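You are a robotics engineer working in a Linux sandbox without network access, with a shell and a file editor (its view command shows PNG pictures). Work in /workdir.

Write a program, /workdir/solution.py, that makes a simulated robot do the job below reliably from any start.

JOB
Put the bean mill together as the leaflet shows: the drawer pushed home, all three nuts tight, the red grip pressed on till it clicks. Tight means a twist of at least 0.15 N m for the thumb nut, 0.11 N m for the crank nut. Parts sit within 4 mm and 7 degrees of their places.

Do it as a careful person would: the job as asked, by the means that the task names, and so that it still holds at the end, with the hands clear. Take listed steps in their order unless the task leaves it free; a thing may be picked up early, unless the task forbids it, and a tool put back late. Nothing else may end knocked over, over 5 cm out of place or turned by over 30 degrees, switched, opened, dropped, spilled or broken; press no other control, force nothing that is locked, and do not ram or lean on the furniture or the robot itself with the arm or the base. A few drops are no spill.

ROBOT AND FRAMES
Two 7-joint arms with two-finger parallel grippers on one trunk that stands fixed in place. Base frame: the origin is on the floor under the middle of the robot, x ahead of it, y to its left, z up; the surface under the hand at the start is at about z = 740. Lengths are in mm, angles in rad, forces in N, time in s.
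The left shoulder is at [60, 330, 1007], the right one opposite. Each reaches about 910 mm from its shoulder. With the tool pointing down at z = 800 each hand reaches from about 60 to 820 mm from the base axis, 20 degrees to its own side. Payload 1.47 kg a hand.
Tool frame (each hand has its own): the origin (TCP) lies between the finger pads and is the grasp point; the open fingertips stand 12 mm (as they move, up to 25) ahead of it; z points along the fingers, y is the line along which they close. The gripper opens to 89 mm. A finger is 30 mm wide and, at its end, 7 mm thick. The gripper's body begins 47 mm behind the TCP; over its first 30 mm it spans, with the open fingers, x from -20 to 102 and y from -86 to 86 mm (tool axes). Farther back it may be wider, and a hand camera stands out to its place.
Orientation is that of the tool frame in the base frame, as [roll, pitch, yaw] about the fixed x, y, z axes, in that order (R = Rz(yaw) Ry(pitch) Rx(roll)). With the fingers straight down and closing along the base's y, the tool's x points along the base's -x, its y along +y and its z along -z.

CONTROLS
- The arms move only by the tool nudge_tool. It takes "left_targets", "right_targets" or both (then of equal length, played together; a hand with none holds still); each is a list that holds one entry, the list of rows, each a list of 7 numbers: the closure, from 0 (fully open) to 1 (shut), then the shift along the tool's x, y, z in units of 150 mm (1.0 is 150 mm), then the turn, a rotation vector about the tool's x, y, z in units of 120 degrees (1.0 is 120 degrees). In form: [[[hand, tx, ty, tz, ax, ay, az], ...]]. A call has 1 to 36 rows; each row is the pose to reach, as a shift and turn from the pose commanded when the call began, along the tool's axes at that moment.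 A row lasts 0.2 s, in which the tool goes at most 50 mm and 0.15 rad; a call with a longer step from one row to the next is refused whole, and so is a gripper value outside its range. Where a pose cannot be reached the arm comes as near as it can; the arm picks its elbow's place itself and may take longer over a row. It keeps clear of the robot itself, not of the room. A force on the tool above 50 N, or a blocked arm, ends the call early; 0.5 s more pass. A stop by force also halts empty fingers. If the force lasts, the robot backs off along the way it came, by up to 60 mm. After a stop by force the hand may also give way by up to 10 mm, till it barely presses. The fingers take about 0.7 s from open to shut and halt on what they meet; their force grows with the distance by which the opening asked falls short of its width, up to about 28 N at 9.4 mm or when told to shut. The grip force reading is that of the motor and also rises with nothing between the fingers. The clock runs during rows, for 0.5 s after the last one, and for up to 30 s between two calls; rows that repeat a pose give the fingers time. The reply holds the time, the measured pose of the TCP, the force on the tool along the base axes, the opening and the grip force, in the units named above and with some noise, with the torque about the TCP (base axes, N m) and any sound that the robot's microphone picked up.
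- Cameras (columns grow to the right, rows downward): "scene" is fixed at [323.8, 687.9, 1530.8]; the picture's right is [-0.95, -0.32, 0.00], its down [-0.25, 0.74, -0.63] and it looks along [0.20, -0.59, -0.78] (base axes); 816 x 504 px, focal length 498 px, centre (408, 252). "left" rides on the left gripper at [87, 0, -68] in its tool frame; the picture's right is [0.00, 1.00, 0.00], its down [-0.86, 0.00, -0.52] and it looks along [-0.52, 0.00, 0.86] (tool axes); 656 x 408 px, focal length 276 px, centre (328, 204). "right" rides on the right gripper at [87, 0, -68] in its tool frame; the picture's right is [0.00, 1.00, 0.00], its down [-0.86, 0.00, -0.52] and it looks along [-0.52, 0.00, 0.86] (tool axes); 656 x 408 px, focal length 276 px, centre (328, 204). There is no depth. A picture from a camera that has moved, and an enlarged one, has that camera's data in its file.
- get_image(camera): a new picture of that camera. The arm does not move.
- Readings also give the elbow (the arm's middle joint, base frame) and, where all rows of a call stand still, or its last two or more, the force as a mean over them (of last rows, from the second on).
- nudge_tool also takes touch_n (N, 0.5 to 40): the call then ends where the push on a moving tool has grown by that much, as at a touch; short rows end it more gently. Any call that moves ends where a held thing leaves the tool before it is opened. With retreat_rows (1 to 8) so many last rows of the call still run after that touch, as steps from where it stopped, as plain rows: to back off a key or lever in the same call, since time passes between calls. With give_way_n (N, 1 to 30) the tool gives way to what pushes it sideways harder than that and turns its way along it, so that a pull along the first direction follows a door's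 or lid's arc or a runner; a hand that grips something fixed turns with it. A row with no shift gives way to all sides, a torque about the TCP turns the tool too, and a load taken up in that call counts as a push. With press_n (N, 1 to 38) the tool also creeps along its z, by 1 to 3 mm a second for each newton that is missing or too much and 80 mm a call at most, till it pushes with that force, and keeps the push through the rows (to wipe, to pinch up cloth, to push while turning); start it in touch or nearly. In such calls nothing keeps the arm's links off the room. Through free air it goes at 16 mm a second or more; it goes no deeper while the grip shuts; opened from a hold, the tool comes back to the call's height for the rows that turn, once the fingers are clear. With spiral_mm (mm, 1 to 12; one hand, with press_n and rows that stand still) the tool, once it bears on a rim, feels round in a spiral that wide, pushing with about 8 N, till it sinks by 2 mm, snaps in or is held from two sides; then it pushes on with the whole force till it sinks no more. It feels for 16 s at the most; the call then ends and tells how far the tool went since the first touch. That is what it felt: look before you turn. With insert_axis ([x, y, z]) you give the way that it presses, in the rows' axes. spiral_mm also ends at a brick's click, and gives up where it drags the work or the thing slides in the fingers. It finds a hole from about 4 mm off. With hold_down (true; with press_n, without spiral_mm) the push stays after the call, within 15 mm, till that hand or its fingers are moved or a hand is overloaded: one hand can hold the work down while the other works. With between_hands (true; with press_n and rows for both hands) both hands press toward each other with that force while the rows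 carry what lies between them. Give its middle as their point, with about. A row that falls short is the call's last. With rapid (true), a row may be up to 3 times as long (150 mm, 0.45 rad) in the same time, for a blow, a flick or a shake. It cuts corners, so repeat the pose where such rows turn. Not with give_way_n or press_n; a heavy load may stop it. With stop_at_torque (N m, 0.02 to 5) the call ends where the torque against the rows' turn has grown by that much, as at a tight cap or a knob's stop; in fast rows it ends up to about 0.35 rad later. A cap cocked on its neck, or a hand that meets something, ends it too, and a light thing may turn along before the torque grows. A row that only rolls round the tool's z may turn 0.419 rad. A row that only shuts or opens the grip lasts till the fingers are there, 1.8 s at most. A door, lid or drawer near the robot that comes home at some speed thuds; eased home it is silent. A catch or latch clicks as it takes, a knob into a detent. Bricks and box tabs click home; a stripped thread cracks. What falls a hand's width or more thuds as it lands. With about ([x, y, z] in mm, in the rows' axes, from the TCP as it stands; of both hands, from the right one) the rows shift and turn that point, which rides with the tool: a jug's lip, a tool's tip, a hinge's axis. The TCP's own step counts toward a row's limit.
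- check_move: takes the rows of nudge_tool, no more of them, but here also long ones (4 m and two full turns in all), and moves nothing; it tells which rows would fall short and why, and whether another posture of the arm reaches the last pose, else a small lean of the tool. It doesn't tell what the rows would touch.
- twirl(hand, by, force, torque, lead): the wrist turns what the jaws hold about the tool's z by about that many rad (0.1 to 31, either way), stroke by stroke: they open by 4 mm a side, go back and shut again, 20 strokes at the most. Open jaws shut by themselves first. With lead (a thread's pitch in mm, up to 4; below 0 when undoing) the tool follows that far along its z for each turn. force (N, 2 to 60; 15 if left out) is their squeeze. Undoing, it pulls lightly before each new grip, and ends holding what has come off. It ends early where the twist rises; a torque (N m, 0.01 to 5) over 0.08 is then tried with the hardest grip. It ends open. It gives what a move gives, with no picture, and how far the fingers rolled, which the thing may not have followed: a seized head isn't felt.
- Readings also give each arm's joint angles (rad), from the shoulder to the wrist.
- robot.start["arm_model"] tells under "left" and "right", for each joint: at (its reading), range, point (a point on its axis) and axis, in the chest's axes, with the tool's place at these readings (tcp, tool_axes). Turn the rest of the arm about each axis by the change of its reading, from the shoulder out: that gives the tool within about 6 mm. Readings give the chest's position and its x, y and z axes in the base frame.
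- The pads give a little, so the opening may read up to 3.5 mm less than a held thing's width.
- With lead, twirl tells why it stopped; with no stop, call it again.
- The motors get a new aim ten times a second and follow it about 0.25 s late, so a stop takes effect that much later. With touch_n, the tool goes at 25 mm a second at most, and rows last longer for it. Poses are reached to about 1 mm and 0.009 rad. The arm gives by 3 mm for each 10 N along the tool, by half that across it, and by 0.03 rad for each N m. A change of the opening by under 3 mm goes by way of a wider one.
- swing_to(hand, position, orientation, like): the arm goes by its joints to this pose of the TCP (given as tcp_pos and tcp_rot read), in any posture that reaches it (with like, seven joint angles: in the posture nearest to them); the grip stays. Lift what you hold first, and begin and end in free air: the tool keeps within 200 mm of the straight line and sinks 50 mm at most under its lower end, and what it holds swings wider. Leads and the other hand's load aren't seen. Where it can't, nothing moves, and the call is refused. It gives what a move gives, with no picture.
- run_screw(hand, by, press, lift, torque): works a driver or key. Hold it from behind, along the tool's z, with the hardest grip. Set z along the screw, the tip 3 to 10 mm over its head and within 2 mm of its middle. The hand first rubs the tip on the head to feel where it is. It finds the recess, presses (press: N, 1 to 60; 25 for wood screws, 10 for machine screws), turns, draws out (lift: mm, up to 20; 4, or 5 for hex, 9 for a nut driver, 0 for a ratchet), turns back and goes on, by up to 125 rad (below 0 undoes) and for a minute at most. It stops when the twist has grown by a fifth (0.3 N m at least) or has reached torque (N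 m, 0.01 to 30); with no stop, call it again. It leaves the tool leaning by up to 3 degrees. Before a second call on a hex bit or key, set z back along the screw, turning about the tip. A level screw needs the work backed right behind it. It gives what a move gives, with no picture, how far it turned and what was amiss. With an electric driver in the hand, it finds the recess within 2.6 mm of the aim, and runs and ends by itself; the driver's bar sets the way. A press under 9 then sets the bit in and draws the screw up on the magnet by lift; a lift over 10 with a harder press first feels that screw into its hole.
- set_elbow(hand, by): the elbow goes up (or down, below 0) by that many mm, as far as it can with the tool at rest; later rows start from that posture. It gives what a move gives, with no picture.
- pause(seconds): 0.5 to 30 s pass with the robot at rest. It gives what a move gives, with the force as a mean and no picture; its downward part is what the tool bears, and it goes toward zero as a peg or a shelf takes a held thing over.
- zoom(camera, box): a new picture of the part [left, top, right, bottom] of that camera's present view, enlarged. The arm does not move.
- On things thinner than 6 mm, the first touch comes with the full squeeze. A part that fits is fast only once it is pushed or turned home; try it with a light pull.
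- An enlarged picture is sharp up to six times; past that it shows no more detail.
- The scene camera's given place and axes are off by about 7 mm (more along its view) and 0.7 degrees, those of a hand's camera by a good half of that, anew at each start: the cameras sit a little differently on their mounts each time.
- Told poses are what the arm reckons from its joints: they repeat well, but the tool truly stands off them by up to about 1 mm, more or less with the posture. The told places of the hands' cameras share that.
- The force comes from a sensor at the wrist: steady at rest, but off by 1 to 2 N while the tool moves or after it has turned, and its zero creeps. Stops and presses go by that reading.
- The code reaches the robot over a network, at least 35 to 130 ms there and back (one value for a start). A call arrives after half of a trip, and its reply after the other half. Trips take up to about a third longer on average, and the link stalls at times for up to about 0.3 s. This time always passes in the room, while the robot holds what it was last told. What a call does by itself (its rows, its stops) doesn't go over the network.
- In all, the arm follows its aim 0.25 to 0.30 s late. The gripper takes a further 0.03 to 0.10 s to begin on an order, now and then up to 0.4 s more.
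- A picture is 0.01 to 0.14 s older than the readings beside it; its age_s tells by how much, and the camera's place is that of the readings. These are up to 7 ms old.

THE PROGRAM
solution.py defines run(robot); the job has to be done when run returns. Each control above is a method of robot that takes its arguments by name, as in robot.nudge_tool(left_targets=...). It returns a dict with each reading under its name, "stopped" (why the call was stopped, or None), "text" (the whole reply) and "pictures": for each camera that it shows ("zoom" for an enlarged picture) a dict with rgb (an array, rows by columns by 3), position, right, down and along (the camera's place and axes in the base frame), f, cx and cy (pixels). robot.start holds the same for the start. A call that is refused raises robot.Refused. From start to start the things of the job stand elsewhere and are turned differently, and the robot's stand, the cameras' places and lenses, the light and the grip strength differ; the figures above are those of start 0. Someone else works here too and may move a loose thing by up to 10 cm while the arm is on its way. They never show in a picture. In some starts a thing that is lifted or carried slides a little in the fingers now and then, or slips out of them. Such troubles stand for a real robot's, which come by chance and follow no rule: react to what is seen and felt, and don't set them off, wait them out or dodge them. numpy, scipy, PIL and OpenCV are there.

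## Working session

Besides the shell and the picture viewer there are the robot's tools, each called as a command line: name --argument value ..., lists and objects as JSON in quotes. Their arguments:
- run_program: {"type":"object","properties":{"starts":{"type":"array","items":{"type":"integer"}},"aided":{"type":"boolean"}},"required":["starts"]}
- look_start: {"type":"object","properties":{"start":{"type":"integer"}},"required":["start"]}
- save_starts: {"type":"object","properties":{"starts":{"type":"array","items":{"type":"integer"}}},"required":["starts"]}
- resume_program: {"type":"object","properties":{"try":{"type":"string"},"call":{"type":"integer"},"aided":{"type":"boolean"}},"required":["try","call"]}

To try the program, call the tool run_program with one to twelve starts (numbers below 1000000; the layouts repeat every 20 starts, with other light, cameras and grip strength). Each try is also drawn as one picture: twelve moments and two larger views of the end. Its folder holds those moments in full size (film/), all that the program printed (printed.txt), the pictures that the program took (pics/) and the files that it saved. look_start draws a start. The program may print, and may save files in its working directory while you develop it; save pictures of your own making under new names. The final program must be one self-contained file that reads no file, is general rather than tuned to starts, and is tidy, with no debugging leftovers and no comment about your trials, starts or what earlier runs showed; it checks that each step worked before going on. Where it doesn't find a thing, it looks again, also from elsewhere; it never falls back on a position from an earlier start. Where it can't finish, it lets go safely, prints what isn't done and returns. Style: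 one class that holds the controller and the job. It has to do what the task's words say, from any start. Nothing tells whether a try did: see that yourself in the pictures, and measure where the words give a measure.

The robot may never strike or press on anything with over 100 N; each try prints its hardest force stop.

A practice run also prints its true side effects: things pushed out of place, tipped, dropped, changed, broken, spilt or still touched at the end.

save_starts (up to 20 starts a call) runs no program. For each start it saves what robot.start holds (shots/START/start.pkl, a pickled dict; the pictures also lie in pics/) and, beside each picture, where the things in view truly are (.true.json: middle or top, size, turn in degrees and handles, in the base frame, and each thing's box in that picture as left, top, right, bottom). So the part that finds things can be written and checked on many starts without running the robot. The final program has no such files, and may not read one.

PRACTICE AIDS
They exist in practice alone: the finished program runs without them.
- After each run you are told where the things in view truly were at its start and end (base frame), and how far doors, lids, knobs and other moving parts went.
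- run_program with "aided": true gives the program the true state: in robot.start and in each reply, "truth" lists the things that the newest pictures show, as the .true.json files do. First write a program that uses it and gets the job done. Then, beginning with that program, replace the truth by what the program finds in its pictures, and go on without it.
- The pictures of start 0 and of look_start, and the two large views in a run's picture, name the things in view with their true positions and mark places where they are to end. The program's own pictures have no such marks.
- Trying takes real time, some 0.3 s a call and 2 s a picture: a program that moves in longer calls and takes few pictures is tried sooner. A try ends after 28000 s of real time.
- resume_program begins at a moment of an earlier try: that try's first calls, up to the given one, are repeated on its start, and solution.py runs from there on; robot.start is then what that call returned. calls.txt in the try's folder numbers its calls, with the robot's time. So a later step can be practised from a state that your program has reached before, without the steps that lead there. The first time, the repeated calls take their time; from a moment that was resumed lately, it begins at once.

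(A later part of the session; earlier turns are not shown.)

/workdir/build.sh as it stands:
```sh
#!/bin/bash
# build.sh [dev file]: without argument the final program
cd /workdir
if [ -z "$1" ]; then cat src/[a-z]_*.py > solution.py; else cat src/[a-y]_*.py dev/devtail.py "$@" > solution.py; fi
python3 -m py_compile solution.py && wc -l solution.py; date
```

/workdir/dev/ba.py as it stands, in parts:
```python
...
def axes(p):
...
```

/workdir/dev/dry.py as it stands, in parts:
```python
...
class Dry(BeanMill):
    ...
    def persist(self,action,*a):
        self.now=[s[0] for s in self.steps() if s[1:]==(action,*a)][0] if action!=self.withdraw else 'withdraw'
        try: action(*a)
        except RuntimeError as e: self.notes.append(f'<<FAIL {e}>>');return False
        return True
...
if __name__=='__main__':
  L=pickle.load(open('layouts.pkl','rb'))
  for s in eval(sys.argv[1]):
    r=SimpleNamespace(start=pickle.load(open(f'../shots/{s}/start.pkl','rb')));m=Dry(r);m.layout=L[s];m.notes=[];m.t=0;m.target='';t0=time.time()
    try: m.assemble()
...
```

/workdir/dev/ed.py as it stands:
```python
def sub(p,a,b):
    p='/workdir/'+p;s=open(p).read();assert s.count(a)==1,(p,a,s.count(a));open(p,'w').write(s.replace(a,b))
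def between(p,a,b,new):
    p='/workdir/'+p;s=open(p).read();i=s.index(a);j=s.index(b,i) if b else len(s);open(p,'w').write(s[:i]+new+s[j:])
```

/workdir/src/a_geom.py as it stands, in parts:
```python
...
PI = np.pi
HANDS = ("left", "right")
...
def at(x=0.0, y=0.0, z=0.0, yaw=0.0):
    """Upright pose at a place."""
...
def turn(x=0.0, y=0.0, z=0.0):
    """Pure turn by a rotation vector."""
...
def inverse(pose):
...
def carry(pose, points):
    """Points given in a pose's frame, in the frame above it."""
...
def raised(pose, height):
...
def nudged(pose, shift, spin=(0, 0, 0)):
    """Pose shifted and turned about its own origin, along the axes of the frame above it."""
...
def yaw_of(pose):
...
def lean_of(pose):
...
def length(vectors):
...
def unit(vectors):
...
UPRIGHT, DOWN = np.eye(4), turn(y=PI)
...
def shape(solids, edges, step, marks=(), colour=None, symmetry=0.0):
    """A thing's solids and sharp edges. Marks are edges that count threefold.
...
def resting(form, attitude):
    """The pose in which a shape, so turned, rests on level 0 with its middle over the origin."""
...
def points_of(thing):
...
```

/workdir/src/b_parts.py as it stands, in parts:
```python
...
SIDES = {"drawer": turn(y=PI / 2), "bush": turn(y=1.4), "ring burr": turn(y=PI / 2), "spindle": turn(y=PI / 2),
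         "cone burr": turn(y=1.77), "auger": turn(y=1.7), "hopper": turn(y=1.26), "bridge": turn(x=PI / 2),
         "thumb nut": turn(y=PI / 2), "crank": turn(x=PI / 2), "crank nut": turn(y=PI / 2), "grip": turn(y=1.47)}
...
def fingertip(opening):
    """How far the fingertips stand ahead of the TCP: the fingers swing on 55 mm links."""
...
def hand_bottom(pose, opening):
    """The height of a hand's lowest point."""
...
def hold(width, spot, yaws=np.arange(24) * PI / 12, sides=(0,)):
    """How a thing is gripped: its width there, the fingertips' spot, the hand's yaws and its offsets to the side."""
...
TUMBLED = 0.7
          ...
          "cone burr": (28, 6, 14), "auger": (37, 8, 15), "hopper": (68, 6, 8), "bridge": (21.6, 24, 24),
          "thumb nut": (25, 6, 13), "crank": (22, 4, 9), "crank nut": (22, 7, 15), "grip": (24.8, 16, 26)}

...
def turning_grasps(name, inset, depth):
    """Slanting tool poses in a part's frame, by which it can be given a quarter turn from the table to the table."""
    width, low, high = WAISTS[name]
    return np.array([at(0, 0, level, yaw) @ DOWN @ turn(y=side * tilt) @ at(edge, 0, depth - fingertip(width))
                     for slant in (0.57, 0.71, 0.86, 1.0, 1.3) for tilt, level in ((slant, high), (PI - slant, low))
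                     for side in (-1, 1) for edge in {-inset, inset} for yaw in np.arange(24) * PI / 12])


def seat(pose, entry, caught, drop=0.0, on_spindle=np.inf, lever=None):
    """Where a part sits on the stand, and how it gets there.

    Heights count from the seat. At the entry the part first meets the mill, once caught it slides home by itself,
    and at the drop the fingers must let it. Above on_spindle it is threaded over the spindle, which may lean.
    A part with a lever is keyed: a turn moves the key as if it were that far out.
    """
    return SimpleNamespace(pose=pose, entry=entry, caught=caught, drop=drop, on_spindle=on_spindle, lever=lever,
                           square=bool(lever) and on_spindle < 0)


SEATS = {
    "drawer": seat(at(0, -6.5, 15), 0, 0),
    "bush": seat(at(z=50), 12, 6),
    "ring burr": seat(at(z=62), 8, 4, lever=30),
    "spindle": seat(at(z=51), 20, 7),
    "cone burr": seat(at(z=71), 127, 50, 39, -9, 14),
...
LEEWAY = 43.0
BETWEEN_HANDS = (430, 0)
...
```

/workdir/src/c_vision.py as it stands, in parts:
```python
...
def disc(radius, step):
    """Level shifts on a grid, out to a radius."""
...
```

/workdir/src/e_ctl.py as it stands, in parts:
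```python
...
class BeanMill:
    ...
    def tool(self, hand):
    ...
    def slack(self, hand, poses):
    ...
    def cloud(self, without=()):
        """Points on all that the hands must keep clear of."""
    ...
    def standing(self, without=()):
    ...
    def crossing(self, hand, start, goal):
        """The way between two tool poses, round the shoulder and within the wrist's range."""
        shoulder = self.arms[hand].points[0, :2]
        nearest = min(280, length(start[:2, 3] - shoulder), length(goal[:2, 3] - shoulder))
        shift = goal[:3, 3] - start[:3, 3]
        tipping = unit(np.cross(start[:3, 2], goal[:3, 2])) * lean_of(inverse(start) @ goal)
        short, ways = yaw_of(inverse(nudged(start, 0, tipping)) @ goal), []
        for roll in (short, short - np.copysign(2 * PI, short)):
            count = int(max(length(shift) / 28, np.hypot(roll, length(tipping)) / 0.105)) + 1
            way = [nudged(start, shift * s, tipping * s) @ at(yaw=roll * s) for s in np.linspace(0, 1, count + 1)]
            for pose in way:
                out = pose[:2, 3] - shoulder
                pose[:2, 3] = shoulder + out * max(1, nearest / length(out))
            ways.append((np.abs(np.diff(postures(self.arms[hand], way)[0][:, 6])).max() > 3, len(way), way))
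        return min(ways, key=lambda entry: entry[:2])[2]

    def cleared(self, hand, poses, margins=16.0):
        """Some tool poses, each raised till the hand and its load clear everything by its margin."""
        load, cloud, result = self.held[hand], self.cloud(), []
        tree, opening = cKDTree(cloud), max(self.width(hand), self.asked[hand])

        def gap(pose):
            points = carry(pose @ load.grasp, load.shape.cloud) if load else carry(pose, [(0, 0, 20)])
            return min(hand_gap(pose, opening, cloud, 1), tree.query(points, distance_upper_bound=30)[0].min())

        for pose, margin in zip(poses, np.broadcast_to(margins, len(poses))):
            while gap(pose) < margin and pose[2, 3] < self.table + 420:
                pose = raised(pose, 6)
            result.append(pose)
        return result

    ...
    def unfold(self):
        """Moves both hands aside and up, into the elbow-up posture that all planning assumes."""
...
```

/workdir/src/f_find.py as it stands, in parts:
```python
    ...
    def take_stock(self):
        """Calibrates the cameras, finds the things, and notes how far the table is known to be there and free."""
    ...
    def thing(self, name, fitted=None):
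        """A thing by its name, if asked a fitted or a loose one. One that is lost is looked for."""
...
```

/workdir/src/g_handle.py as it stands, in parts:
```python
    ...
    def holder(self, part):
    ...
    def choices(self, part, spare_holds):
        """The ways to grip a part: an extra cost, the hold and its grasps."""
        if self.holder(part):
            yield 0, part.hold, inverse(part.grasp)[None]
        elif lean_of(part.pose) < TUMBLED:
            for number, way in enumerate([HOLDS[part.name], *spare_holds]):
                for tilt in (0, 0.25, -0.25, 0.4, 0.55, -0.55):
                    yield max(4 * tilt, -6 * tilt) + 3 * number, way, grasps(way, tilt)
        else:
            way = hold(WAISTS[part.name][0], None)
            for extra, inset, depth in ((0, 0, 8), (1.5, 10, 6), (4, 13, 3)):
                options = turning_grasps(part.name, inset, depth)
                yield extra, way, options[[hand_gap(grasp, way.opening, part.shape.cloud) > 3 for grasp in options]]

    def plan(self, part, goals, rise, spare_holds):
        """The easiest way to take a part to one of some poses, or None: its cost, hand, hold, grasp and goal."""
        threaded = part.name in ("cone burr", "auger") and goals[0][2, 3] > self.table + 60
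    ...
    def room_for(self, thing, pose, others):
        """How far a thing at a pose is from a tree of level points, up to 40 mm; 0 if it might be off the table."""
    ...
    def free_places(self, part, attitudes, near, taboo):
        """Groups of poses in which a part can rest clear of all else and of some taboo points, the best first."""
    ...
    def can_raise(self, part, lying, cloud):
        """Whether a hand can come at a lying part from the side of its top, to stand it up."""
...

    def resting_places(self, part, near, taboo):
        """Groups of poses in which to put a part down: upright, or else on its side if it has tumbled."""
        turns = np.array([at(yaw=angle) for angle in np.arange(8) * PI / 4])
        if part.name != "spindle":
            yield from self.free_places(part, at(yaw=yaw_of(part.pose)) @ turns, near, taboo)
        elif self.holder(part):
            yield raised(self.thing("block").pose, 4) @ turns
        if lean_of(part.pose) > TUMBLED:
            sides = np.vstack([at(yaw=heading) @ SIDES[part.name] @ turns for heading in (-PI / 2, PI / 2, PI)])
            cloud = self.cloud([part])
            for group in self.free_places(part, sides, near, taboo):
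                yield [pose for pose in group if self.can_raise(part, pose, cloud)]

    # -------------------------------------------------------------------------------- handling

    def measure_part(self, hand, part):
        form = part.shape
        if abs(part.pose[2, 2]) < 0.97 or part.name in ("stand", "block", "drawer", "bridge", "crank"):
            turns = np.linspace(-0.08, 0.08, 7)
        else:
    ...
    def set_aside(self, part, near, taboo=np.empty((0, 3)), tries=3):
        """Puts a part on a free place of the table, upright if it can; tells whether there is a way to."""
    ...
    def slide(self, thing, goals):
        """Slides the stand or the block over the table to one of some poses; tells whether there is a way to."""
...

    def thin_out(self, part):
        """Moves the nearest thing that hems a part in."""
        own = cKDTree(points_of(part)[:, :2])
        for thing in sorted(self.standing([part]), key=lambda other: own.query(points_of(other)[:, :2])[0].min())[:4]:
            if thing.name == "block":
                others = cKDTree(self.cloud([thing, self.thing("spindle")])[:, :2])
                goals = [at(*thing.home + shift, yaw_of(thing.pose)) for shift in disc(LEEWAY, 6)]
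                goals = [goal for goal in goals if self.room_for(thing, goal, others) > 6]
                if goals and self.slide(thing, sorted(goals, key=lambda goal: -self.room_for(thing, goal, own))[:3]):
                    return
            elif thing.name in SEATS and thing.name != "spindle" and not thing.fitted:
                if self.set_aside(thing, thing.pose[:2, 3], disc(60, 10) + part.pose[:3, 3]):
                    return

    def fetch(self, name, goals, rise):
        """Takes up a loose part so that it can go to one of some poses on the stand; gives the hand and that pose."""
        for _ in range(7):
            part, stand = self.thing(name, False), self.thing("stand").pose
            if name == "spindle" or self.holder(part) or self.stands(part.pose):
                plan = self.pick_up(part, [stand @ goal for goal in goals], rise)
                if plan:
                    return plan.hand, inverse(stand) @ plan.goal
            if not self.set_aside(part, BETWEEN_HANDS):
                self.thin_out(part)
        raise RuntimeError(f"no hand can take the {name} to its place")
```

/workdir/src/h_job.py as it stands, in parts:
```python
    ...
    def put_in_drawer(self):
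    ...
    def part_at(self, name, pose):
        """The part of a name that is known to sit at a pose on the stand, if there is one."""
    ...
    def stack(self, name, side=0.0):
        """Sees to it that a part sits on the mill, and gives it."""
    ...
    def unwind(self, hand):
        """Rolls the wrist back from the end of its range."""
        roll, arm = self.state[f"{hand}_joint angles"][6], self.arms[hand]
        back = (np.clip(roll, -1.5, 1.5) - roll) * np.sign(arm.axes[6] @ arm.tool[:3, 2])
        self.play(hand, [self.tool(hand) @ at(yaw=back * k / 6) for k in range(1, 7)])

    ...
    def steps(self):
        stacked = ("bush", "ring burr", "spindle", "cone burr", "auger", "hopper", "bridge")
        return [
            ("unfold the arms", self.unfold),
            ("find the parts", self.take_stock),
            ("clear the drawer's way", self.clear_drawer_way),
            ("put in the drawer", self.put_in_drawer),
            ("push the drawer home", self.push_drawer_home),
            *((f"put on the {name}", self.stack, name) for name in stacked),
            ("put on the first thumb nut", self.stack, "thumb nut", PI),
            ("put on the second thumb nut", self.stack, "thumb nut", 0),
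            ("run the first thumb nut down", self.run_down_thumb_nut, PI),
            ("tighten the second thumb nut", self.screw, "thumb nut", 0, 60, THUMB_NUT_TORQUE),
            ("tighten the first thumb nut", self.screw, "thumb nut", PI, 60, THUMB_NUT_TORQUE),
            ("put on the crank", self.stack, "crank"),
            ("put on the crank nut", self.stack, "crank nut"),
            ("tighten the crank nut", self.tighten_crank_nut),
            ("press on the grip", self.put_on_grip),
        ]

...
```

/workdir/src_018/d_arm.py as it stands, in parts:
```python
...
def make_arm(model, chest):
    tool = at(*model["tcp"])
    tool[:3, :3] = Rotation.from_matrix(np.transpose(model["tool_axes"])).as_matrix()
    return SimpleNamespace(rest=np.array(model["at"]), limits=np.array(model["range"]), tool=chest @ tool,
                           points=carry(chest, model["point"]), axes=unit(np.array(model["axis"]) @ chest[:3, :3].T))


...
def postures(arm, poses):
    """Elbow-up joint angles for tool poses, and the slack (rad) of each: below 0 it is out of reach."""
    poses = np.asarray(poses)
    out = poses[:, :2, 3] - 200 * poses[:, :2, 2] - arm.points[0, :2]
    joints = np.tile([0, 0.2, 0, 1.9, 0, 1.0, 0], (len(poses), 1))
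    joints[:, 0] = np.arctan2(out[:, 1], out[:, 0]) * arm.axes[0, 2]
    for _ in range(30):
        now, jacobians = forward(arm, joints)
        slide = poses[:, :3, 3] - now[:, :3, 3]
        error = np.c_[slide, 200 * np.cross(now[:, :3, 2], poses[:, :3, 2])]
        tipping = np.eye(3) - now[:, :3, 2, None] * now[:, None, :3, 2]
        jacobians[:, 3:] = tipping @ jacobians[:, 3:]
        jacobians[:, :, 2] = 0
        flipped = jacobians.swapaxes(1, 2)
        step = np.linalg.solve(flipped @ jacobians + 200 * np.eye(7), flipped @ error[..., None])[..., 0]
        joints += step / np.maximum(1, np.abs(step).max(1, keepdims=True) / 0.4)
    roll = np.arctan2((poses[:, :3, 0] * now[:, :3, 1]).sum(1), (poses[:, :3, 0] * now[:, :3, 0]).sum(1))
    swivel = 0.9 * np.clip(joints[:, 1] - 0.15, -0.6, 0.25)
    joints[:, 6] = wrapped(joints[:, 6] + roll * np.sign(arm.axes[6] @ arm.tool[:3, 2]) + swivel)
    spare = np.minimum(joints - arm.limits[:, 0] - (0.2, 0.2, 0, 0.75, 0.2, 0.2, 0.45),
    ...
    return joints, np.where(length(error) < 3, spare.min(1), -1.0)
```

```bash
cd /workdir && cat > /tmp/e4.py <<'E'
exec(open('/workdir/dev/ed.py').read())
between('src/e_ctl.py','        shoulder = self.arms[hand].points[0, :2]\n        nearest','    def cleared','''        arm, shift = self.arms[hand], goal[:3, 3] - start[:3, 3]
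        shoulder = arm.points[0, :2]
        nearest = min(280, length(start[:2, 3] - shoulder), length(goal[:2, 3] - shoulder))
        tipping = unit(np.cross(start[:3, 2], goal[:3, 2])) * lean_of(inverse(start) @ goal)
        short, ways = yaw_of(inverse(nudged(start, 0, tipping)) @ goal), []
        for roll in (short, short - 2 * PI, short + 2 * PI):
            count = int(max(length(shift) / 28, np.hypot(roll, length(tipping)) / 0.105)) + 1
            way = [nudged(start, shift * s, tipping * s) @ at(yaw=roll * s) for s in np.linspace(0, 1, count + 1)]
            for pose in way:
                out = pose[:2, 3] - shoulder
                pose[:2, 3] = shoulder + out * max(1, nearest / length(out))
            wrist = np.unwrap(np.r_[self.state[f"{hand}_joint angles"][6], postures(arm, way)[0][:, 6]])[1:]
            excess = wrist - np.clip(wrist, min(-2.6, wrist[0], wrist[-1]), max(2.6, wrist[0], wrist[-1]))
            way = [pose @ at(yaw=-arm.sense * angle) for pose, angle in zip(way, excess)]
            ways.append((abs(wrist[-1]) > PI, len(way), way))
        return min(ways, key=lambda entry: entry[:2])[2]

''')
sub('src/d_arm.py','''                           points=carry(chest, model["point"]), axes=unit(np.array(model["axis"]) @ chest[:3, :3].T))''','''                           points=carry(chest, model["point"]), axes=unit(np.array(model["axis"]) @ chest[:3, :3].T),
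                           sense=np.sign(tool[:3, 2] @ model["axis"][6]))''')
sub('src/d_arm.py','roll * np.sign(arm.axes[6] @ arm.tool[:3, 2])','roll * arm.sense')
sub('src/h_job.py','''        roll, arm = self.state[f"{hand}_joint angles"][6], self.arms[hand]
        back = (np.clip(roll, -1.5, 1.5) - roll) * np.sign(arm.axes[6] @ arm.tool[:3, 2])
''','''        roll = self.state[f"{hand}_joint angles"][6]
        back = (np.clip(roll, -1.5, 1.5) - roll) * self.arms[hand].sense
''')
sub('src/b_parts.py','"crank": (22, 4, 9)','"crank": (22, 4, 12)')
E
python3 /tmp/e4.py && ./build.sh && cat > dev/dry2.py <<'E'
import sys;seed=int(sys.argv[1]);names=sys.argv[2].split(',');N=int(sys.argv[3]);sys.argv=sys.argv[:1]
from dry import *
rng=np.random.default_rng(seed);L=pickle.load(open('layouts.pkl','rb'));order=list(SEATS)
for name in names:
  for k in range(N):
    s=rng.integers(20);r=SimpleNamespace(start=pickle.load(open(f'../shots/{s}/start.pkl','rb')));m=Dry(r);m.layout=L[s];m.notes=[];m.t=0;m.target='';t0=time.time();m.now='unfold the arms'
    m.unfold();m.now='x';m.take_stock();S=m.thing('stand').pose
    for n in order[:order.index(name)]:
        for side,t in enumerate([t for t in m.things if t.name==n]): t.pose=S@at(yaw=PI*side)@SEATS[n].pose;t.fitted=True
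    p=m.thing(name);A=SIDES[name] if name=='spindle' or rng.random()<.6 else DOWN;others=cKDTree(m.cloud([p])[:,:2])
    while 1:
        xy=p.pose[:2,3]+rng.random()*(S-p.pose)[:2,3]+rng.normal(size=2)*40;q=at(*xy,740,rng.uniform(0,7))@resting(p.shape,A)
        if m.room_for(p,q,others)>3: break
    p.pose=q;room=m.room_for(p,q,others);m.notes=[]
    try: m.put_in_drawer() if name=='drawer' else m.stack(name)
    except Exception as e: m.notes.append(f'<<FAIL {e}>>')
    print(s,name,f'{np.degrees(lean_of(q)):.0f}',xy.round(),q[:2,2].round(1),f'room{room:.0f} cpu{time.time()-t0:.0f}',' '.join(m.notes).replace('\n','')[:330],flush=True)
E
cd dev && export OMP_NUM_THREADS=1 && (timeout 570 python3 dry2.py 1 'spindle,thumb nut,cone burr' 6 > /tmp/d0.txt 2>&1 & timeout 570 python3 dry2.py 2 'bush,grip,crank nut,auger,crank,hopper' 4 > /tmp/d1.txt 2>&1; wait; cat /tmp/d0.txt /tmp/d1.txt | cut -c1-300)
```

```text
1914 solution.py
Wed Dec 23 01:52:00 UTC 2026
9 spindle 90 [504. -67.] [-0.5 -0.9] room5 cpu3 spe:r1.00
10 spindle 90 [416. 214.] [0.7 0.7] room29 cpu70 spe:l1.84 drop0lean90 ASIDE283 ASIDE0 tht:r ASIDE120 ASIDE0 blk:r ASIDE0 blk:r ASIDE0 blk:r ASIDE0 blk:r ASIDE0 blk:r <<FAIL no hand can take the spindle to its place>>
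18 spindle 90 [637. -40.] [-0.3  1. ] room4 cpu7 spe:r2.28 drop0lean90 ASIDE233 spe:l0.86  [x l travel<peer slack-0.50 n10 k28/36 [572. 214. 943.] z[ 0.6 -0.2] [ 0.3 -0.1  0.   2.5  0.5 -0.1  3.1]]
9 spindle 90 [ 391. -135.] [ 0.4 -0.9] room8 cpu14 ASIDE0 blk:r spe:r0.86
8 spindle 90 [489. -65.] [-0.6 -0.8] room7 cpu8 spe:l2.28 drop0lean90 ASIDE242 spe:r0.86
17 spindle 90 [ 622. -158.] [ 1.  -0.1] room7 cpu6 spe:r1.84 drop0lean90 ASIDE233 spe:l0.86
12 thumb nut 180 [ 461. -291.] [ 0. -0.] room40 cpu12 tht:r2.14 drop6lean90 ASIDE313 tht:l0.86 drop11lean0 ASIDE12 tht:l
18 thumb nut 90 [ 710. -185.] [-0.8 -0.6] room40 cpu3 tht:r0.71 drop8lean0 ASIDE312 tht:l
13 thumb nut 180 [ 720. -246.] [0. 0.] room19 cpu11 tht:r2.14 drop6lean90 ASIDE429 tht:l0.86 drop11lean0 ASIDE21 tht:r
7 thumb nut 180 [ 474. -253.] [-0.  0.] room35 cpu14 tht:r2.14 drop10lean90 ASIDE181 tht:r0.86 drop11lean0 ASIDE24 tht:r0.25
17 thumb nut 90 [ 639. -129.] [-0.9  0.5] room32 cpu10 tht:r1.84 drop0lean90 ASIDE285 tht:r0.57 drop6lean0 ASIDE47 tht:r
0 thumb nut 90 [475.  99.] [-1.   0.2] room9 cpu4 tht:r0.86 drop11lean0 ASIDE94 tht:l
2 cone burr 101 [305.  84.] [0.8 0.6] room40 cpu64 cor:l2.14 drop0lean101 ASIDE207 cor:r1.84 drop0lean101 ASIDE20 cor:r1.84 drop0lean101 ASIDE0 cor:r1.84 drop0lean101 ASIDE0 cor:r1.84 drop0lean101 ASIDE0 cor:r1.84 drop0lean101 ASIDE0 cor:r1.84 drop0lean101 ASIDE0 <<FAIL no hand can take the cone bur
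10 cone burr 101 [630. 179.] [ 0.7 -0.7] room40 cpu75 cor:l1.84 drop0lean101 ASIDE287 cor:r1.84 drop-0lean101 ASIDE20 cor:r1.84 drop0lean101 ASIDE0 cor:r1.84 drop0lean101 ASIDE0 cor:r1.84 drop0lean101 ASIDE0 cor:r1.84 drop0lean101 ASIDE0 cor:r1.84 drop0lean101 ASIDE0 <<FAIL no hand can take the cone
4 cone burr 101 [456. 215.] [0.3 0.9] room16 cpu83 cor:l1.84 drop0lean101 ASIDE205 cor:l1.84 drop0lean101 ASIDE0 cor:l1.84 drop0lean101 ASIDE0 cor:l1.84 drop0lean101 ASIDE0 cor:l1.84 drop0lean101 ASIDE0 cor:l1.84 drop0lean101 ASIDE0 cor:l1.84 drop0lean101 ASIDE0 <<FAIL no hand can take the cone burr
10 cone burr 180 [607. 210.] [0. 0.] room26 cpu89 cor:l2.28 drop0lean101 ASIDE316 cor:r1.84 drop0lean101 ASIDE19 cor:r1.84 drop0lean101 ASIDE0 cor:r1.84 drop0lean101 ASIDE0 cor:r1.84 drop0lean101 ASIDE0 cor:r1.84 drop-0lean101 ASIDE0 cor:r1.84 drop0lean101 ASIDE0 <<FAIL no hand can take the cone bur
6 cone burr 101 [527. 237.] [ 0.9 -0.4] room40 cpu77 cor:l1.84 drop0lean101 ASIDE283 cor:r1.84 drop-0lean101 ASIDE0 cor:r1.84 drop0lean101 ASIDE0 cor:r1.84 drop0lean101 ASIDE0 cor:r1.84 drop0lean101 ASIDE0 cor:r1.84 drop0lean101 ASIDE0 cor:r1.84 drop-0lean101 ASIDE0 <<FAIL no hand can take the cone 
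16 bush 80 [511. 136.] [ 0.4 -0.9] room13 cpu13 buh:l2.14 drop0lean80 ASIDE137 buh:l0.71  [x l travel<set_aside slack-0.25 n1 k12/30 [410.  67. 806.] z[ 0.3 -0.4] [ 0.8  0.1  0.   2.5  1.9  0.  -2.9]] drop2lean0 ASIDE23 buh:l
5 bush 80 [634.  47.] [-0.7 -0.7] room36 cpu14 buh:r1.30 drop0lean80 ASIDE263 buh:l0.71 drop2lean0 ASIDE78 buh:l
5 bush 80 [579.  25.] [-0.6  0.8] room4 cpu131 ASIDE0 rir:l ASIDE45 ASIDE0 rir:l ASIDE0 ASIDE0 rir:l ASIDE0 ASIDE0 rir:l ASIDE0 ASIDE0 rir:l ASIDE0 ASIDE0 rir:l ASIDE0 ASIDE0 rir:l ASIDE0 <<FAIL no hand can take the bush to its place>>
3 bush 180 [496. -66.] [0. 0.] room7 cpu195 ASIDE0 tht:r ASIDE134 ASIDE0 crk:r ASIDE96 ASIDE0 tht:r ASIDE20 ASIDE0 tht:r ASIDE0 ASIDE0 tht:r ASIDE0 ASIDE0 tht:r ASIDE0 ASIDE0 tht:r ASIDE0 <<FAIL no hand can take the bush to its place>>
19 grip 180 [652. -12.] [-0.  0.] room26 cpu23 grp:r2.14 drop9lean84 ASIDE224 grp:r0.71 drop0lean0 ASIDE26 grp:l
4 grip 84 [412.  15.] [ 1. -0.] room26 cpu21 grp:l1.30 drop0lean84 ASIDE15 grp:r0.71 drop0lean0 ASIDE26 grp:l0.25
```

```bash
cd /workdir/dev && cat > /tmp/t.py <<'E'
import sys;sys.path.insert(0,'.')
from dry import *
L=pickle.load(open('layouts.pkl','rb'));s=10
r=SimpleNamespace(start=pickle.load(open(f'../shots/{s}/start.pkl','rb')));m=Dry(r);m.layout=L[s];m.notes=[];m.t=0;m.target='';m.now='unfold the arms'
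m.unfold();m.now='x';m.take_stock()
print(m.arms['left'].limits.T)
for name in ('cone burr','spindle'):
  p=m.thing(name);p.pose=at(430,0,740,PI/2)@resting(p.shape,SIDES[name])
  for extra,way,opt in m.choices(p,()):
    P=p.pose@opt;ok=(P[:,2,2]<-np.cos(1.05))&(abs(P[:,2,1])<.1)
    for g,q in zip(opt[ok],P[ok]):
        print(name,extra,f'{PI-lean_of(g):.2f} x{q[2,0]:.2f} bottom {hand_bottom(q,way.opening)-740:.1f} up {hand_bottom(g,way.width+9):.1f}',[m.slack(h,[q])[0].round(2) for h in HANDS]) if PI-lean_of(g)<1.1 else 0
E
python3 /tmp/t.py | sed 's/np.float64//g'
```

```text
[[-3.05 -2.02 -3.05 -0.05 -3.05 -1.66 -3.05]
 [ 3.05  2.06  3.05  3.16  3.05  3.11  3.05]]
cone burr 0 0.86 x0.79 bottom -3.3 up -16.6 [(0.2), (-0.29)]
cone burr 0 0.86 x-0.79 bottom -23.6 up -3.0 [(0.68), (0.48)]
cone burr 0 1.00 x0.70 bottom -2.5 up -34.8 [(0.34), (-0.3)]
cone burr 0 1.00 x-0.70 bottom -4.9 up -3.5 [(0.69), (0.68)]
cone burr 1.5 0.86 x0.79 bottom 5.9 up -22.8 [(0.22), (-0.29)]
cone burr 1.5 0.86 x0.79 bottom -9.9 up -7.7 [(0.17), (-0.29)]
cone burr 1.5 0.86 x-0.79 bottom -30.2 up 5.9 [(0.68), (0.42)]
cone burr 1.5 0.86 x-0.79 bottom -14.5 up -9.2 [(0.68), (0.52)]
cone burr 1.5 1.00 x0.70 bottom 5.9 up -42.2 [(0.35), (-0.29)]
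cone burr 1.5 1.00 x0.70 bottom -8.0 up -25.3 [(0.32), (-0.3)]
cone burr 1.5 1.00 x-0.70 bottom -10.4 up 6.0 [(0.68), (0.63)]
cone burr 1.5 1.00 x-0.70 bottom 3.5 up -10.8 [(0.69), (0.71)]
cone burr 4 0.86 x0.79 bottom -10.5 up -3.4 [(0.17), (-0.29)]
cone burr 4 0.86 x0.79 bottom 10.1 up -23.2 [(0.22), (-0.29)]
cone burr 4 0.86 x-0.79 bottom -10.2 up -9.5 [(0.67), (0.52)]
cone burr 4 0.86 x-0.79 bottom -30.8 up 10.2 [(0.67), (0.39)]
cone burr 4 1.00 x0.70 bottom -8.0 up -21.2 [(0.31), (-0.3)]
cone burr 4 1.00 x0.70 bottom 10.1 up -43.1 [(0.36), (-0.29)]
cone burr 4 1.00 x-0.70 bottom 7.8 up -11.7 [(0.69), (0.71)]
cone burr 4 1.00 x-0.70 bottom -10.3 up 10.2 [(0.68), (0.61)]
spindle 0 0.57 x0.84 bottom -12.8 up 52.5 [(0.1), (-0.29)]
spindle 0 0.57 x-0.84 bottom -43.9 up 52.5 [(0.7), (0.37)]
spindle 0 0.71 x0.76 bottom -12.4 up 51.4 [(0.23), (-0.3)]
spindle 0 0.71 x-0.76 bottom -25.6 up 51.4 [(0.7), (0.58)]
spindle 0 0.86 x0.65 bottom -11.5 up 37.5 [(0.41), (-0.3)]
spindle 0 0.86 x-0.65 bottom -11.5 up 50.6 [(0.71), (0.78)]
spindle 0 1.00 x0.54 bottom -10.4 up 19.2 [(0.64), (-0.28)]
spindle 0 1.00 x-0.54 bottom -10.4 up 50.1 [(0.72), (0.94)]
spindle 1.5 0.57 x0.84 bottom -3.3 up 48.8 [(0.12), (-0.28)]
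spindle 1.5 0.57 x0.84 bottom -20.2 up 59.6 [(0.07), (-0.28)]
spindle 1.5 0.57 x-0.84 bottom -34.4 up 48.8 [(0.69), (0.4)]
spindle 1.5 0.71 x0.76 bottom -3.5 up 46.4 [(0.26), (-0.3)]
spindle 1.5 0.71 x0.76 bottom -18.7 up 59.4 [(0.2), (-0.3)]
spindle 1.5 0.71 x-0.76 bottom -31.9 up 59.4 [(0.7), (0.53)]
spindle 1.5 0.71 x-0.76 bottom -16.7 up 46.4 [(0.7), (0.62)]
spindle 1.5 0.86 x0.65 bottom -3.5 up 31.2 [(0.43), (-0.29)]
spindle 1.5 0.86 x0.65 bottom -16.6 up 46.4 [(0.39), (-0.3)]
spindle 1.5 0.86 x-0.65 bottom -16.6 up 59.4 [(0.7), (0.73)]
spindle 1.5 0.86 x-0.65 bottom -3.5 up 44.3 [(0.72), (0.81)]
spindle 1.5 1.00 x0.54 bottom -3.3 up 11.9 [(0.67), (-0.27)]
spindle 1.5 1.00 x0.54 bottom -14.1 up 28.7 [(0.61), (-0.28)]
spindle 1.5 1.00 x-0.54 bottom -14.1 up 59.6 [(0.71), (0.9)]
spindle 1.5 1.00 x-0.54 bottom -3.3 up 42.8 [(0.73), (0.97)]
spindle 4 0.57 x0.84 bottom -21.1 up 63.7 [(0.07), (-0.28)]
spindle 4 0.57 x0.84 bottom 0.8 up 49.7 [(0.13), (-0.28)]
spindle 4 0.57 x-0.84 bottom -30.2 up 49.7 [(0.69), (0.4)]
spindle 4 0.71 x0.76 bottom -19.0 up 63.7 [(0.2), (-0.3)]
spindle 4 0.71 x0.76 bottom 0.7 up 46.7 [(0.27), (-0.3)]
spindle 4 0.71 x-0.76 bottom -12.5 up 46.7 [(0.7), (0.62)]
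spindle 4 0.71 x-0.76 bottom -32.2 up 63.7 [(0.69), (0.5)]
spindle 4 0.86 x0.65 bottom -16.2 up 50.6 [(0.38), (-0.3)]
spindle 4 0.86 x0.65 bottom 0.7 up 30.9 [(0.44), (-0.29)]
spindle 4 0.86 x-0.65 bottom 0.7 up 44.0 [(0.71), (0.81)]
spindle 4 0.86 x-0.65 bottom -16.2 up 63.7 [(0.7), (0.71)]
spindle 4 1.00 x0.54 bottom -13.2 up 32.9 [(0.6), (-0.28)]
spindle 4 1.00 x0.54 bottom 0.8 up 11.0 [(0.68), (-0.27)]
spindle 4 1.00 x-0.54 bottom 0.8 up 41.9 [(0.73), (0.97)]
spindle 4 1.00 x-0.54 bottom -13.2 up 63.8 [(0.7), (0.88)]
```

```bash
cd /workdir && cat > /tmp/e4.py <<'E'
exec(open('/workdir/dev/ed.py').read())
G='src/g_handle.py'
between(G,'    def resting_places','    # ----','''    def resting_places(self, part, near, taboo):
        """Groups of poses in which to put a part down, as nearly upright as a quarter turn can bring it.

        One that has tumbled may else go on its side, or as it is, to a place where it is easier to get at.
        """
        turns, lean = np.array([at(yaw=angle) for angle in np.arange(8) * PI / 4]), lean_of(part.pose)
        if part.name != "spindle" and lean < 2:
            righted = nudged(part.pose, 0, unit(np.cross(part.pose[:3, 2], (0, 0, 1))) * min(lean, 1.5))
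            yield from self.free_places(part, turns @ righted, near, taboo)
        elif part.name == "spindle" and self.holder(part):
            yield raised(self.thing("block").pose, 4) @ turns
        if lean > TUMBLED:
            sides = np.vstack([at(yaw=heading) @ SIDES[part.name] @ turns for heading in (-PI / 2, PI / 2, PI)])
            cloud, taboo = self.cloud([part]), np.vstack([taboo, points_of(part)])
            for group in self.free_places(part, sides, near, taboo):
                yield [pose for pose in group if self.can_raise(part, pose, cloud)]
            yield from self.free_places(part, turns @ part.pose, near, taboo)

''')
sub(G,'''part.shape.cloud) > 3 for grasp in options]]
''','''part.shape.cloud) > 3 for grasp in options]]
            if part.shape.height < 60:
                yield 5, hold(part.shape.height, None), endwise_grasps(part.shape.height)
''')
sub('src/b_parts.py','for slant in (0.57, 0.71, 0.86, 1.0, 1.3) for tilt, level in ((slant, high), (PI - slant, low))\n','for slant in (0.1, 0.57, 0.71, 0.86, 1.0, 1.3)\n                     for tilt, level in ((slant, high), (PI - slant, low))\n')
sub('src/b_parts.py','def seat(','''def endwise_grasps(height):
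    """Tool poses in a part's frame that grip it between its foot and its top."""
    return np.array([at(0, 0, height / 2, yaw) @ turn(x=side * PI / 2) @ at(edge, 0, 5 - fingertip(height))
                     for side in (-1, 1) for edge in (-8, 0, 8) for yaw in np.arange(24) * PI / 12])


def seat(''')
between(G,'    def thin_out','    def fetch','''    def thin_out(self, part):
        """Moves the nearest thing that hems a part in; tells whether there is one that can be moved."""
        own = cKDTree(points_of(part)[:, :2])
        gaps = [(own.query(points_of(thing)[:, :2])[0].min(), thing) for thing in self.standing([part])]
        for _, thing in sorted((entry for entry in gaps if entry[0] < 70), key=lambda entry: entry[0]):
            if thing.name == "block" or thing.name == "stand" and not self.part_at("spindle", SEATS["spindle"].pose):
                riders = [other for other in self.things if other.name == "spindle" or other.fitted]
                others = cKDTree(self.cloud([thing, part, *riders])[:, :2])
                goals = [at(*thing.home + shift, yaw_of(thing.pose)) for shift in disc(LEEWAY, 6)]
                least = min(self.room_for(thing, thing.pose, own) + 5, 39)
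                goals = [goal for goal in goals if self.room_for(thing, goal, own) > least
                         and self.room_for(thing, goal, others) > 6 and length((goal - thing.pose)[:2, 3]) > 10]
                if goals and self.slide(thing, sorted(goals, key=lambda goal: -length((goal - part.pose)[:2, 3]))[:3]):
                    return True
            elif thing.name in SEATS and thing.name != "spindle" and not thing.fitted:
                if self.set_aside(thing, thing.pose[:2, 3], disc(70 + part.shape.radius, 10) + points_of(part).mean(0)):
                    return True
        return False

''')
sub(G,'''            if not self.set_aside(part, BETWEEN_HANDS):
                self.thin_out(part)
''','''            if not (self.set_aside(part, BETWEEN_HANDS) or self.thin_out(part)):
                break
''')
E
python3 /tmp/e4.py && ./build.sh && cd dev && export OMP_NUM_THREADS=1 && (timeout 570 python3 dry2.py 1 'spindle,thumb nut,cone burr,ring burr' 6 > /tmp/d0.txt 2>&1 & timeout 570 python3 dry2.py 2 'bush,grip,crank nut,auger,crank,hopper' 4 > /tmp/d1.txt 2>&1; wait; cat /tmp/d0.txt /tmp/d1.txt | cut -c1-240)
```

```text
1933 solution.py
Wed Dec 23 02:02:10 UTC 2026
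9 spindle 90 [504. -67.] [-0.5 -0.9] room5 cpu3 spe:r1.00
10 spindle 90 [416. 214.] [0.7 0.7] room29 cpu100 spe:l1.84 drop0lean90 ASIDE283 ASIDE0 tht:r ASIDE152 ASIDE0 blk:r ASIDE0 blk:r ASIDE0 blk:r ASIDE0 blk:r ASIDE0 blk:r <<FAIL no hand can take the spindle to its place>>
18 spindle 90 [637. -40.] [-0.3  1. ] room4 cpu8 spe:r2.28 drop0lean90 ASIDE233 spe:l0.86  [x l travel<peer slack-0.50 n10 k28/36 [572. 214. 943.] z[ 0.6 -0.2] [ 0.3 -0.1  0.   2.5  0.5 -0.1  3.1]]
9 spindle 90 [ 391. -135.] [ 0.4 -0.9] room8 cpu18 ASIDE0 blk:r spe:r0.86
8 spindle 90 [489. -65.] [-0.6 -0.8] room7 cpu11 spe:l2.28 drop0lean90 ASIDE242 spe:r0.86
17 spindle 90 [ 622. -158.] [ 1.  -0.1] room7 cpu8 spe:r1.84 drop0lean90 ASIDE233 spe:l0.86
12 thumb nut 180 [ 461. -291.] [ 0. -0.] room40 cpu10 tht:r2.14 drop6lean90 ASIDE313 tht:l1.00 drop11lean4 ASIDE12 tht:l
18 thumb nut 90 [ 710. -185.] [-0.8 -0.6] room40 cpu3 tht:r0.71  [x r travel<set_aside slack-1.00 n1 k9/28 [ 625. -139.  870.] z[0.6 0.2] [ 0.5  0.3  0.   2.2  0.9 -0.2 -1.3]] drop7lean4 ASIDE312 tht:l
13 thumb nut 180 [ 720. -246.] [0. 0.] room19 cpu11 tht:r2.14 drop6lean90 ASIDE429 tht:l1.00 drop11lean4 ASIDE21 tht:r
7 thumb nut 180 [ 474. -253.] [-0.  0.] room35 cpu14 tht:r2.14 drop10lean90 ASIDE181 tht:r0.86 drop9lean4 ASIDE23 tht:r0.25
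17 thumb nut 90 [ 639. -129.] [-0.9  0.5] room32 cpu13 tht:r1.84 drop0lean90 ASIDE285 tht:r0.57 drop4lean4 ASIDE47 tht:l
0 thumb nut 90 [475.  99.] [-1.   0.2] room9 cpu4 tht:r0.86 drop9lean4 ASIDE94 tht:l
2 cone burr 101 [305.  84.] [0.8 0.6] room40 cpu18 cor:l2.14 drop0lean101 ASIDE207 cor:r1.00 drop4lean15 ASIDE9 cor:r drop0lean0 ASIDE43 cor:l
10 cone burr 101 [630. 179.] [ 0.7 -0.7] room40 cpu12 cor:r1.30 drop10lean15 ASIDE282 cor:l drop0lean0 ASIDE178 cor:l
4 cone burr 101 [456. 215.] [0.3 0.9] room16 cpu9 cor:l1.00 drop4lean15 ASIDE220 cor:l drop0lean0 ASIDE17 cor:l
10 cone burr 180 [607. 210.] [0. 0.] room26 cpu17 cor:l2.28 drop0lean101 ASIDE316 cor:r1.00 drop4lean15 ASIDE18 cor:r drop0lean0 ASIDE44 cor:l
6 cone burr 101 [527. 237.] [ 0.9 -0.4] room40 cpu11 cor:l1.30 drop7lean15 ASIDE205 cor:l drop0lean0 ASIDE24 cor:l
3 cone burr 101 [456. 272.] [-0.9 -0.3] room40 cpu8 cor:l1.00 drop4lean15 ASIDE276 cor:l drop0lean0 ASIDE4 cor:l
1 ring burr 90 [546. 319.] [ 0.7 -0.7] room40 cpu5 rir:l1.00 drop0lean4 ASIDE460 rir:l
4 ring burr 90 [516. 242.] [1.  0.1] room40 cpu10 rir:l1.00 drop5lean4 ASIDE383 rir:r
1 ring burr 180 [561. 243.] [-0.  0.] room7 cpu12 rir:l2.28 drop0lean90 ASIDE348 rir:r0.86 drop4lean4 ASIDE38 rir:l
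12 ring burr 90 [546.  70.] [1.  0.3] room17 cpu20 rir:l1.30 drop0lean90 ASIDE196 rir:l0.86 drop0lean4 ASIDE39 rir:l
2 ring burr 90 [401. 218.] [0. 1.] room34 cpu5 rir:l0.86 drop-0lean4 ASIDE326 rir:l
11 ring burr 90 [512. 206.] [0.8 0.6] room40 cpu6 rir:l0.86 drop0lean4 ASIDE223 rir:r
16 bush 80 [511. 136.] [ 0.4 -0.9] room13 cpu14 buh:l2.14 drop0lean80 ASIDE137 buh:l0.71  [x l travel<set_aside slack-0.25 n1 k12/30 [410.  67. 806.] z[ 0.3 -0.4] [ 0.8  0.1  0.   2.5  1.9  0.  -2.9]] drop2lean0 ASIDE23 buh:l
5 bush 80 [634.  47.] [-0.7 -0.7] room36 cpu14 buh:r1.30 drop0lean80 ASIDE263 buh:l0.71 drop2lean0 ASIDE78 buh:l
5 bush 80 [579.  25.] [-0.6  0.8] room4 cpu15 buh:l1.57 drop0lean80 ASIDE158 buh:l0.71 drop2lean0 ASIDE10 buh:l
3 bush 180 [496. -66.] [0. 0.] room7 cpu203 buh:r3.04 drop0lean180 ASIDE65 buh:r3.04 drop0lean180 ASIDE82 buh:r3.04 drop0lean180 ASIDE102 buh:r3.04 drop0lean180 ASIDE80 buh:r3.04 drop0lean180 ASIDE82 buh:r3.04 drop0lean180 ASIDE100 buh:r3.0
19 grip 180 [652. -12.] [-0.  0.] room26 cpu12 grp:r2.14 drop9lean84 ASIDE224 grp:r0.71 drop0lean0 ASIDE26 grp:l
4 grip 84 [412.  15.] [ 1. -0.] room26 cpu21 grp:l1.30 drop0lean84 ASIDE84 grp:r0.71 drop0lean0 ASIDE46 grp:l0.25
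8 grip 180 [502.  29.] [-0.  0.] room9 cpu62 grp:r2.57 drop0lean180 ASIDE199 grp:l2.43 drop6lean84 ASIDE239 grp:r0.71 drop0lean0 ASIDE224 grp:l0.25
12 grip 84 [287. -62.] [1.  0.1] room40 cpu12 grp:r1.30 drop0lean84 ASIDE141 grp:r0.71 drop-0lean0 ASIDE43 grp:r
17 crank nut 90 [525. -93.] [ 0.1 -1. ] room32 cpu5 crt:r1.00 drop9lean4 ASIDE140  [x r travel<rest slack-0.21 n1 k3/25 [413. -20. 870.] z[0.5 0.6] [ 0.7 -0.   0.   2.5  2.6  0.2 -2.8]] crt:l0.25
16 crank nut 90 [470.  52.] [-1.  0.] room40 cpu3 crt:l0.86 drop7lean4 ASIDE59 crt:l
5 crank nut 90 [ 468. -186.] [-0.5  0.9] room34 cpu5 crt:l1.00 drop10lean4 ASIDE237 crt:r
6 crank nut 180 [512. -90.] [0. 0.] room40 cpu10 crt:r2.28 drop10lean90 ASIDE114 crt:r0.86 drop7lean4 ASIDE22 crt:l
16 auger 97 [426. 194.] [-1.  0.] room11 cpu5 aur:r0.86 drop5lean11 ASIDE251 aur:r drop0lean0 ASIDE3 aur:l
3 auger 180 [659. 101.] [-0. -0.] room22 cpu16 aur:l2.57 drop3lean97 ASIDE230 aur:r1.00 drop7lean11 ASIDE7 aur:l drop0lean0 ASIDE31 aur:l
9 auger 97 [456. 208.] [-0.1  1. ] room15 cpu6 aur:l1.00 drop6lean11 ASIDE267 aur:r drop0lean0 ASIDE20 aur:l
4 auger 97 [431. -19.] [ 0.3 -1. ] room11 cpu7 aur:r1.00 drop0lean11 ASIDE16 aur:l drop0lean0 ASIDE41 aur:l
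2 crank 180 [389. -91.] [-0.  0.] room40 cpu7 crk:r2.28  [x r travel<set_aside slack-0.51 n4 k17/29 [398. -52. 804.] z[0.3 0.3] [ 0.9  0.1  0.   2.6  1.4 -0.  -3.1]] drop6lean90 ASIDE51 crk:r0.86 drop10lean4 ASIDE45 crk:r
14 crank 180 [ 411. -172.] [ 0. -0.] room19 cpu16 crk:r2.57 drop0lean90 ASIDE195 crk:l0.57 drop0lean4 ASIDE65 crk:l0.25 drop0lean0 ASIDE19 crk:r0.55
16 crank 90 [505. 107.] [-0.9 -0.5] room10 cpu3 crk:r0.71 drop7lean4 ASIDE203 crk:l
2 crank 90 [452. -97.] [-0.9  0.4] room40 cpu50 crk:r1.57 drop1lean90 ASIDE80 crk:r1.30 drop0lean90 ASIDE60 crk:r1.30 drop0lean90 ASIDE80 crk:r1.30 drop0lean90 ASIDE60 crk:r1.30 drop0lean90 ASIDE63 crk:r1.30 drop0lean90 ASIDE63 crk:r1.30 dr
18 hopper 180 [738. 324.] [0. 0.] room6 cpu76 hor:l2.14 drop5lean72 ASIDE293 hor:l1.84 drop0lean72 ASIDE157 hor:l1.84 drop0lean72 ASIDE216 hor:l1.84 drop0lean72 ASIDE236 hor:l1.84 drop0lean72 ASIDE216 hor:l1.84 drop0lean72 ASIDE216 hor:l1.8
```

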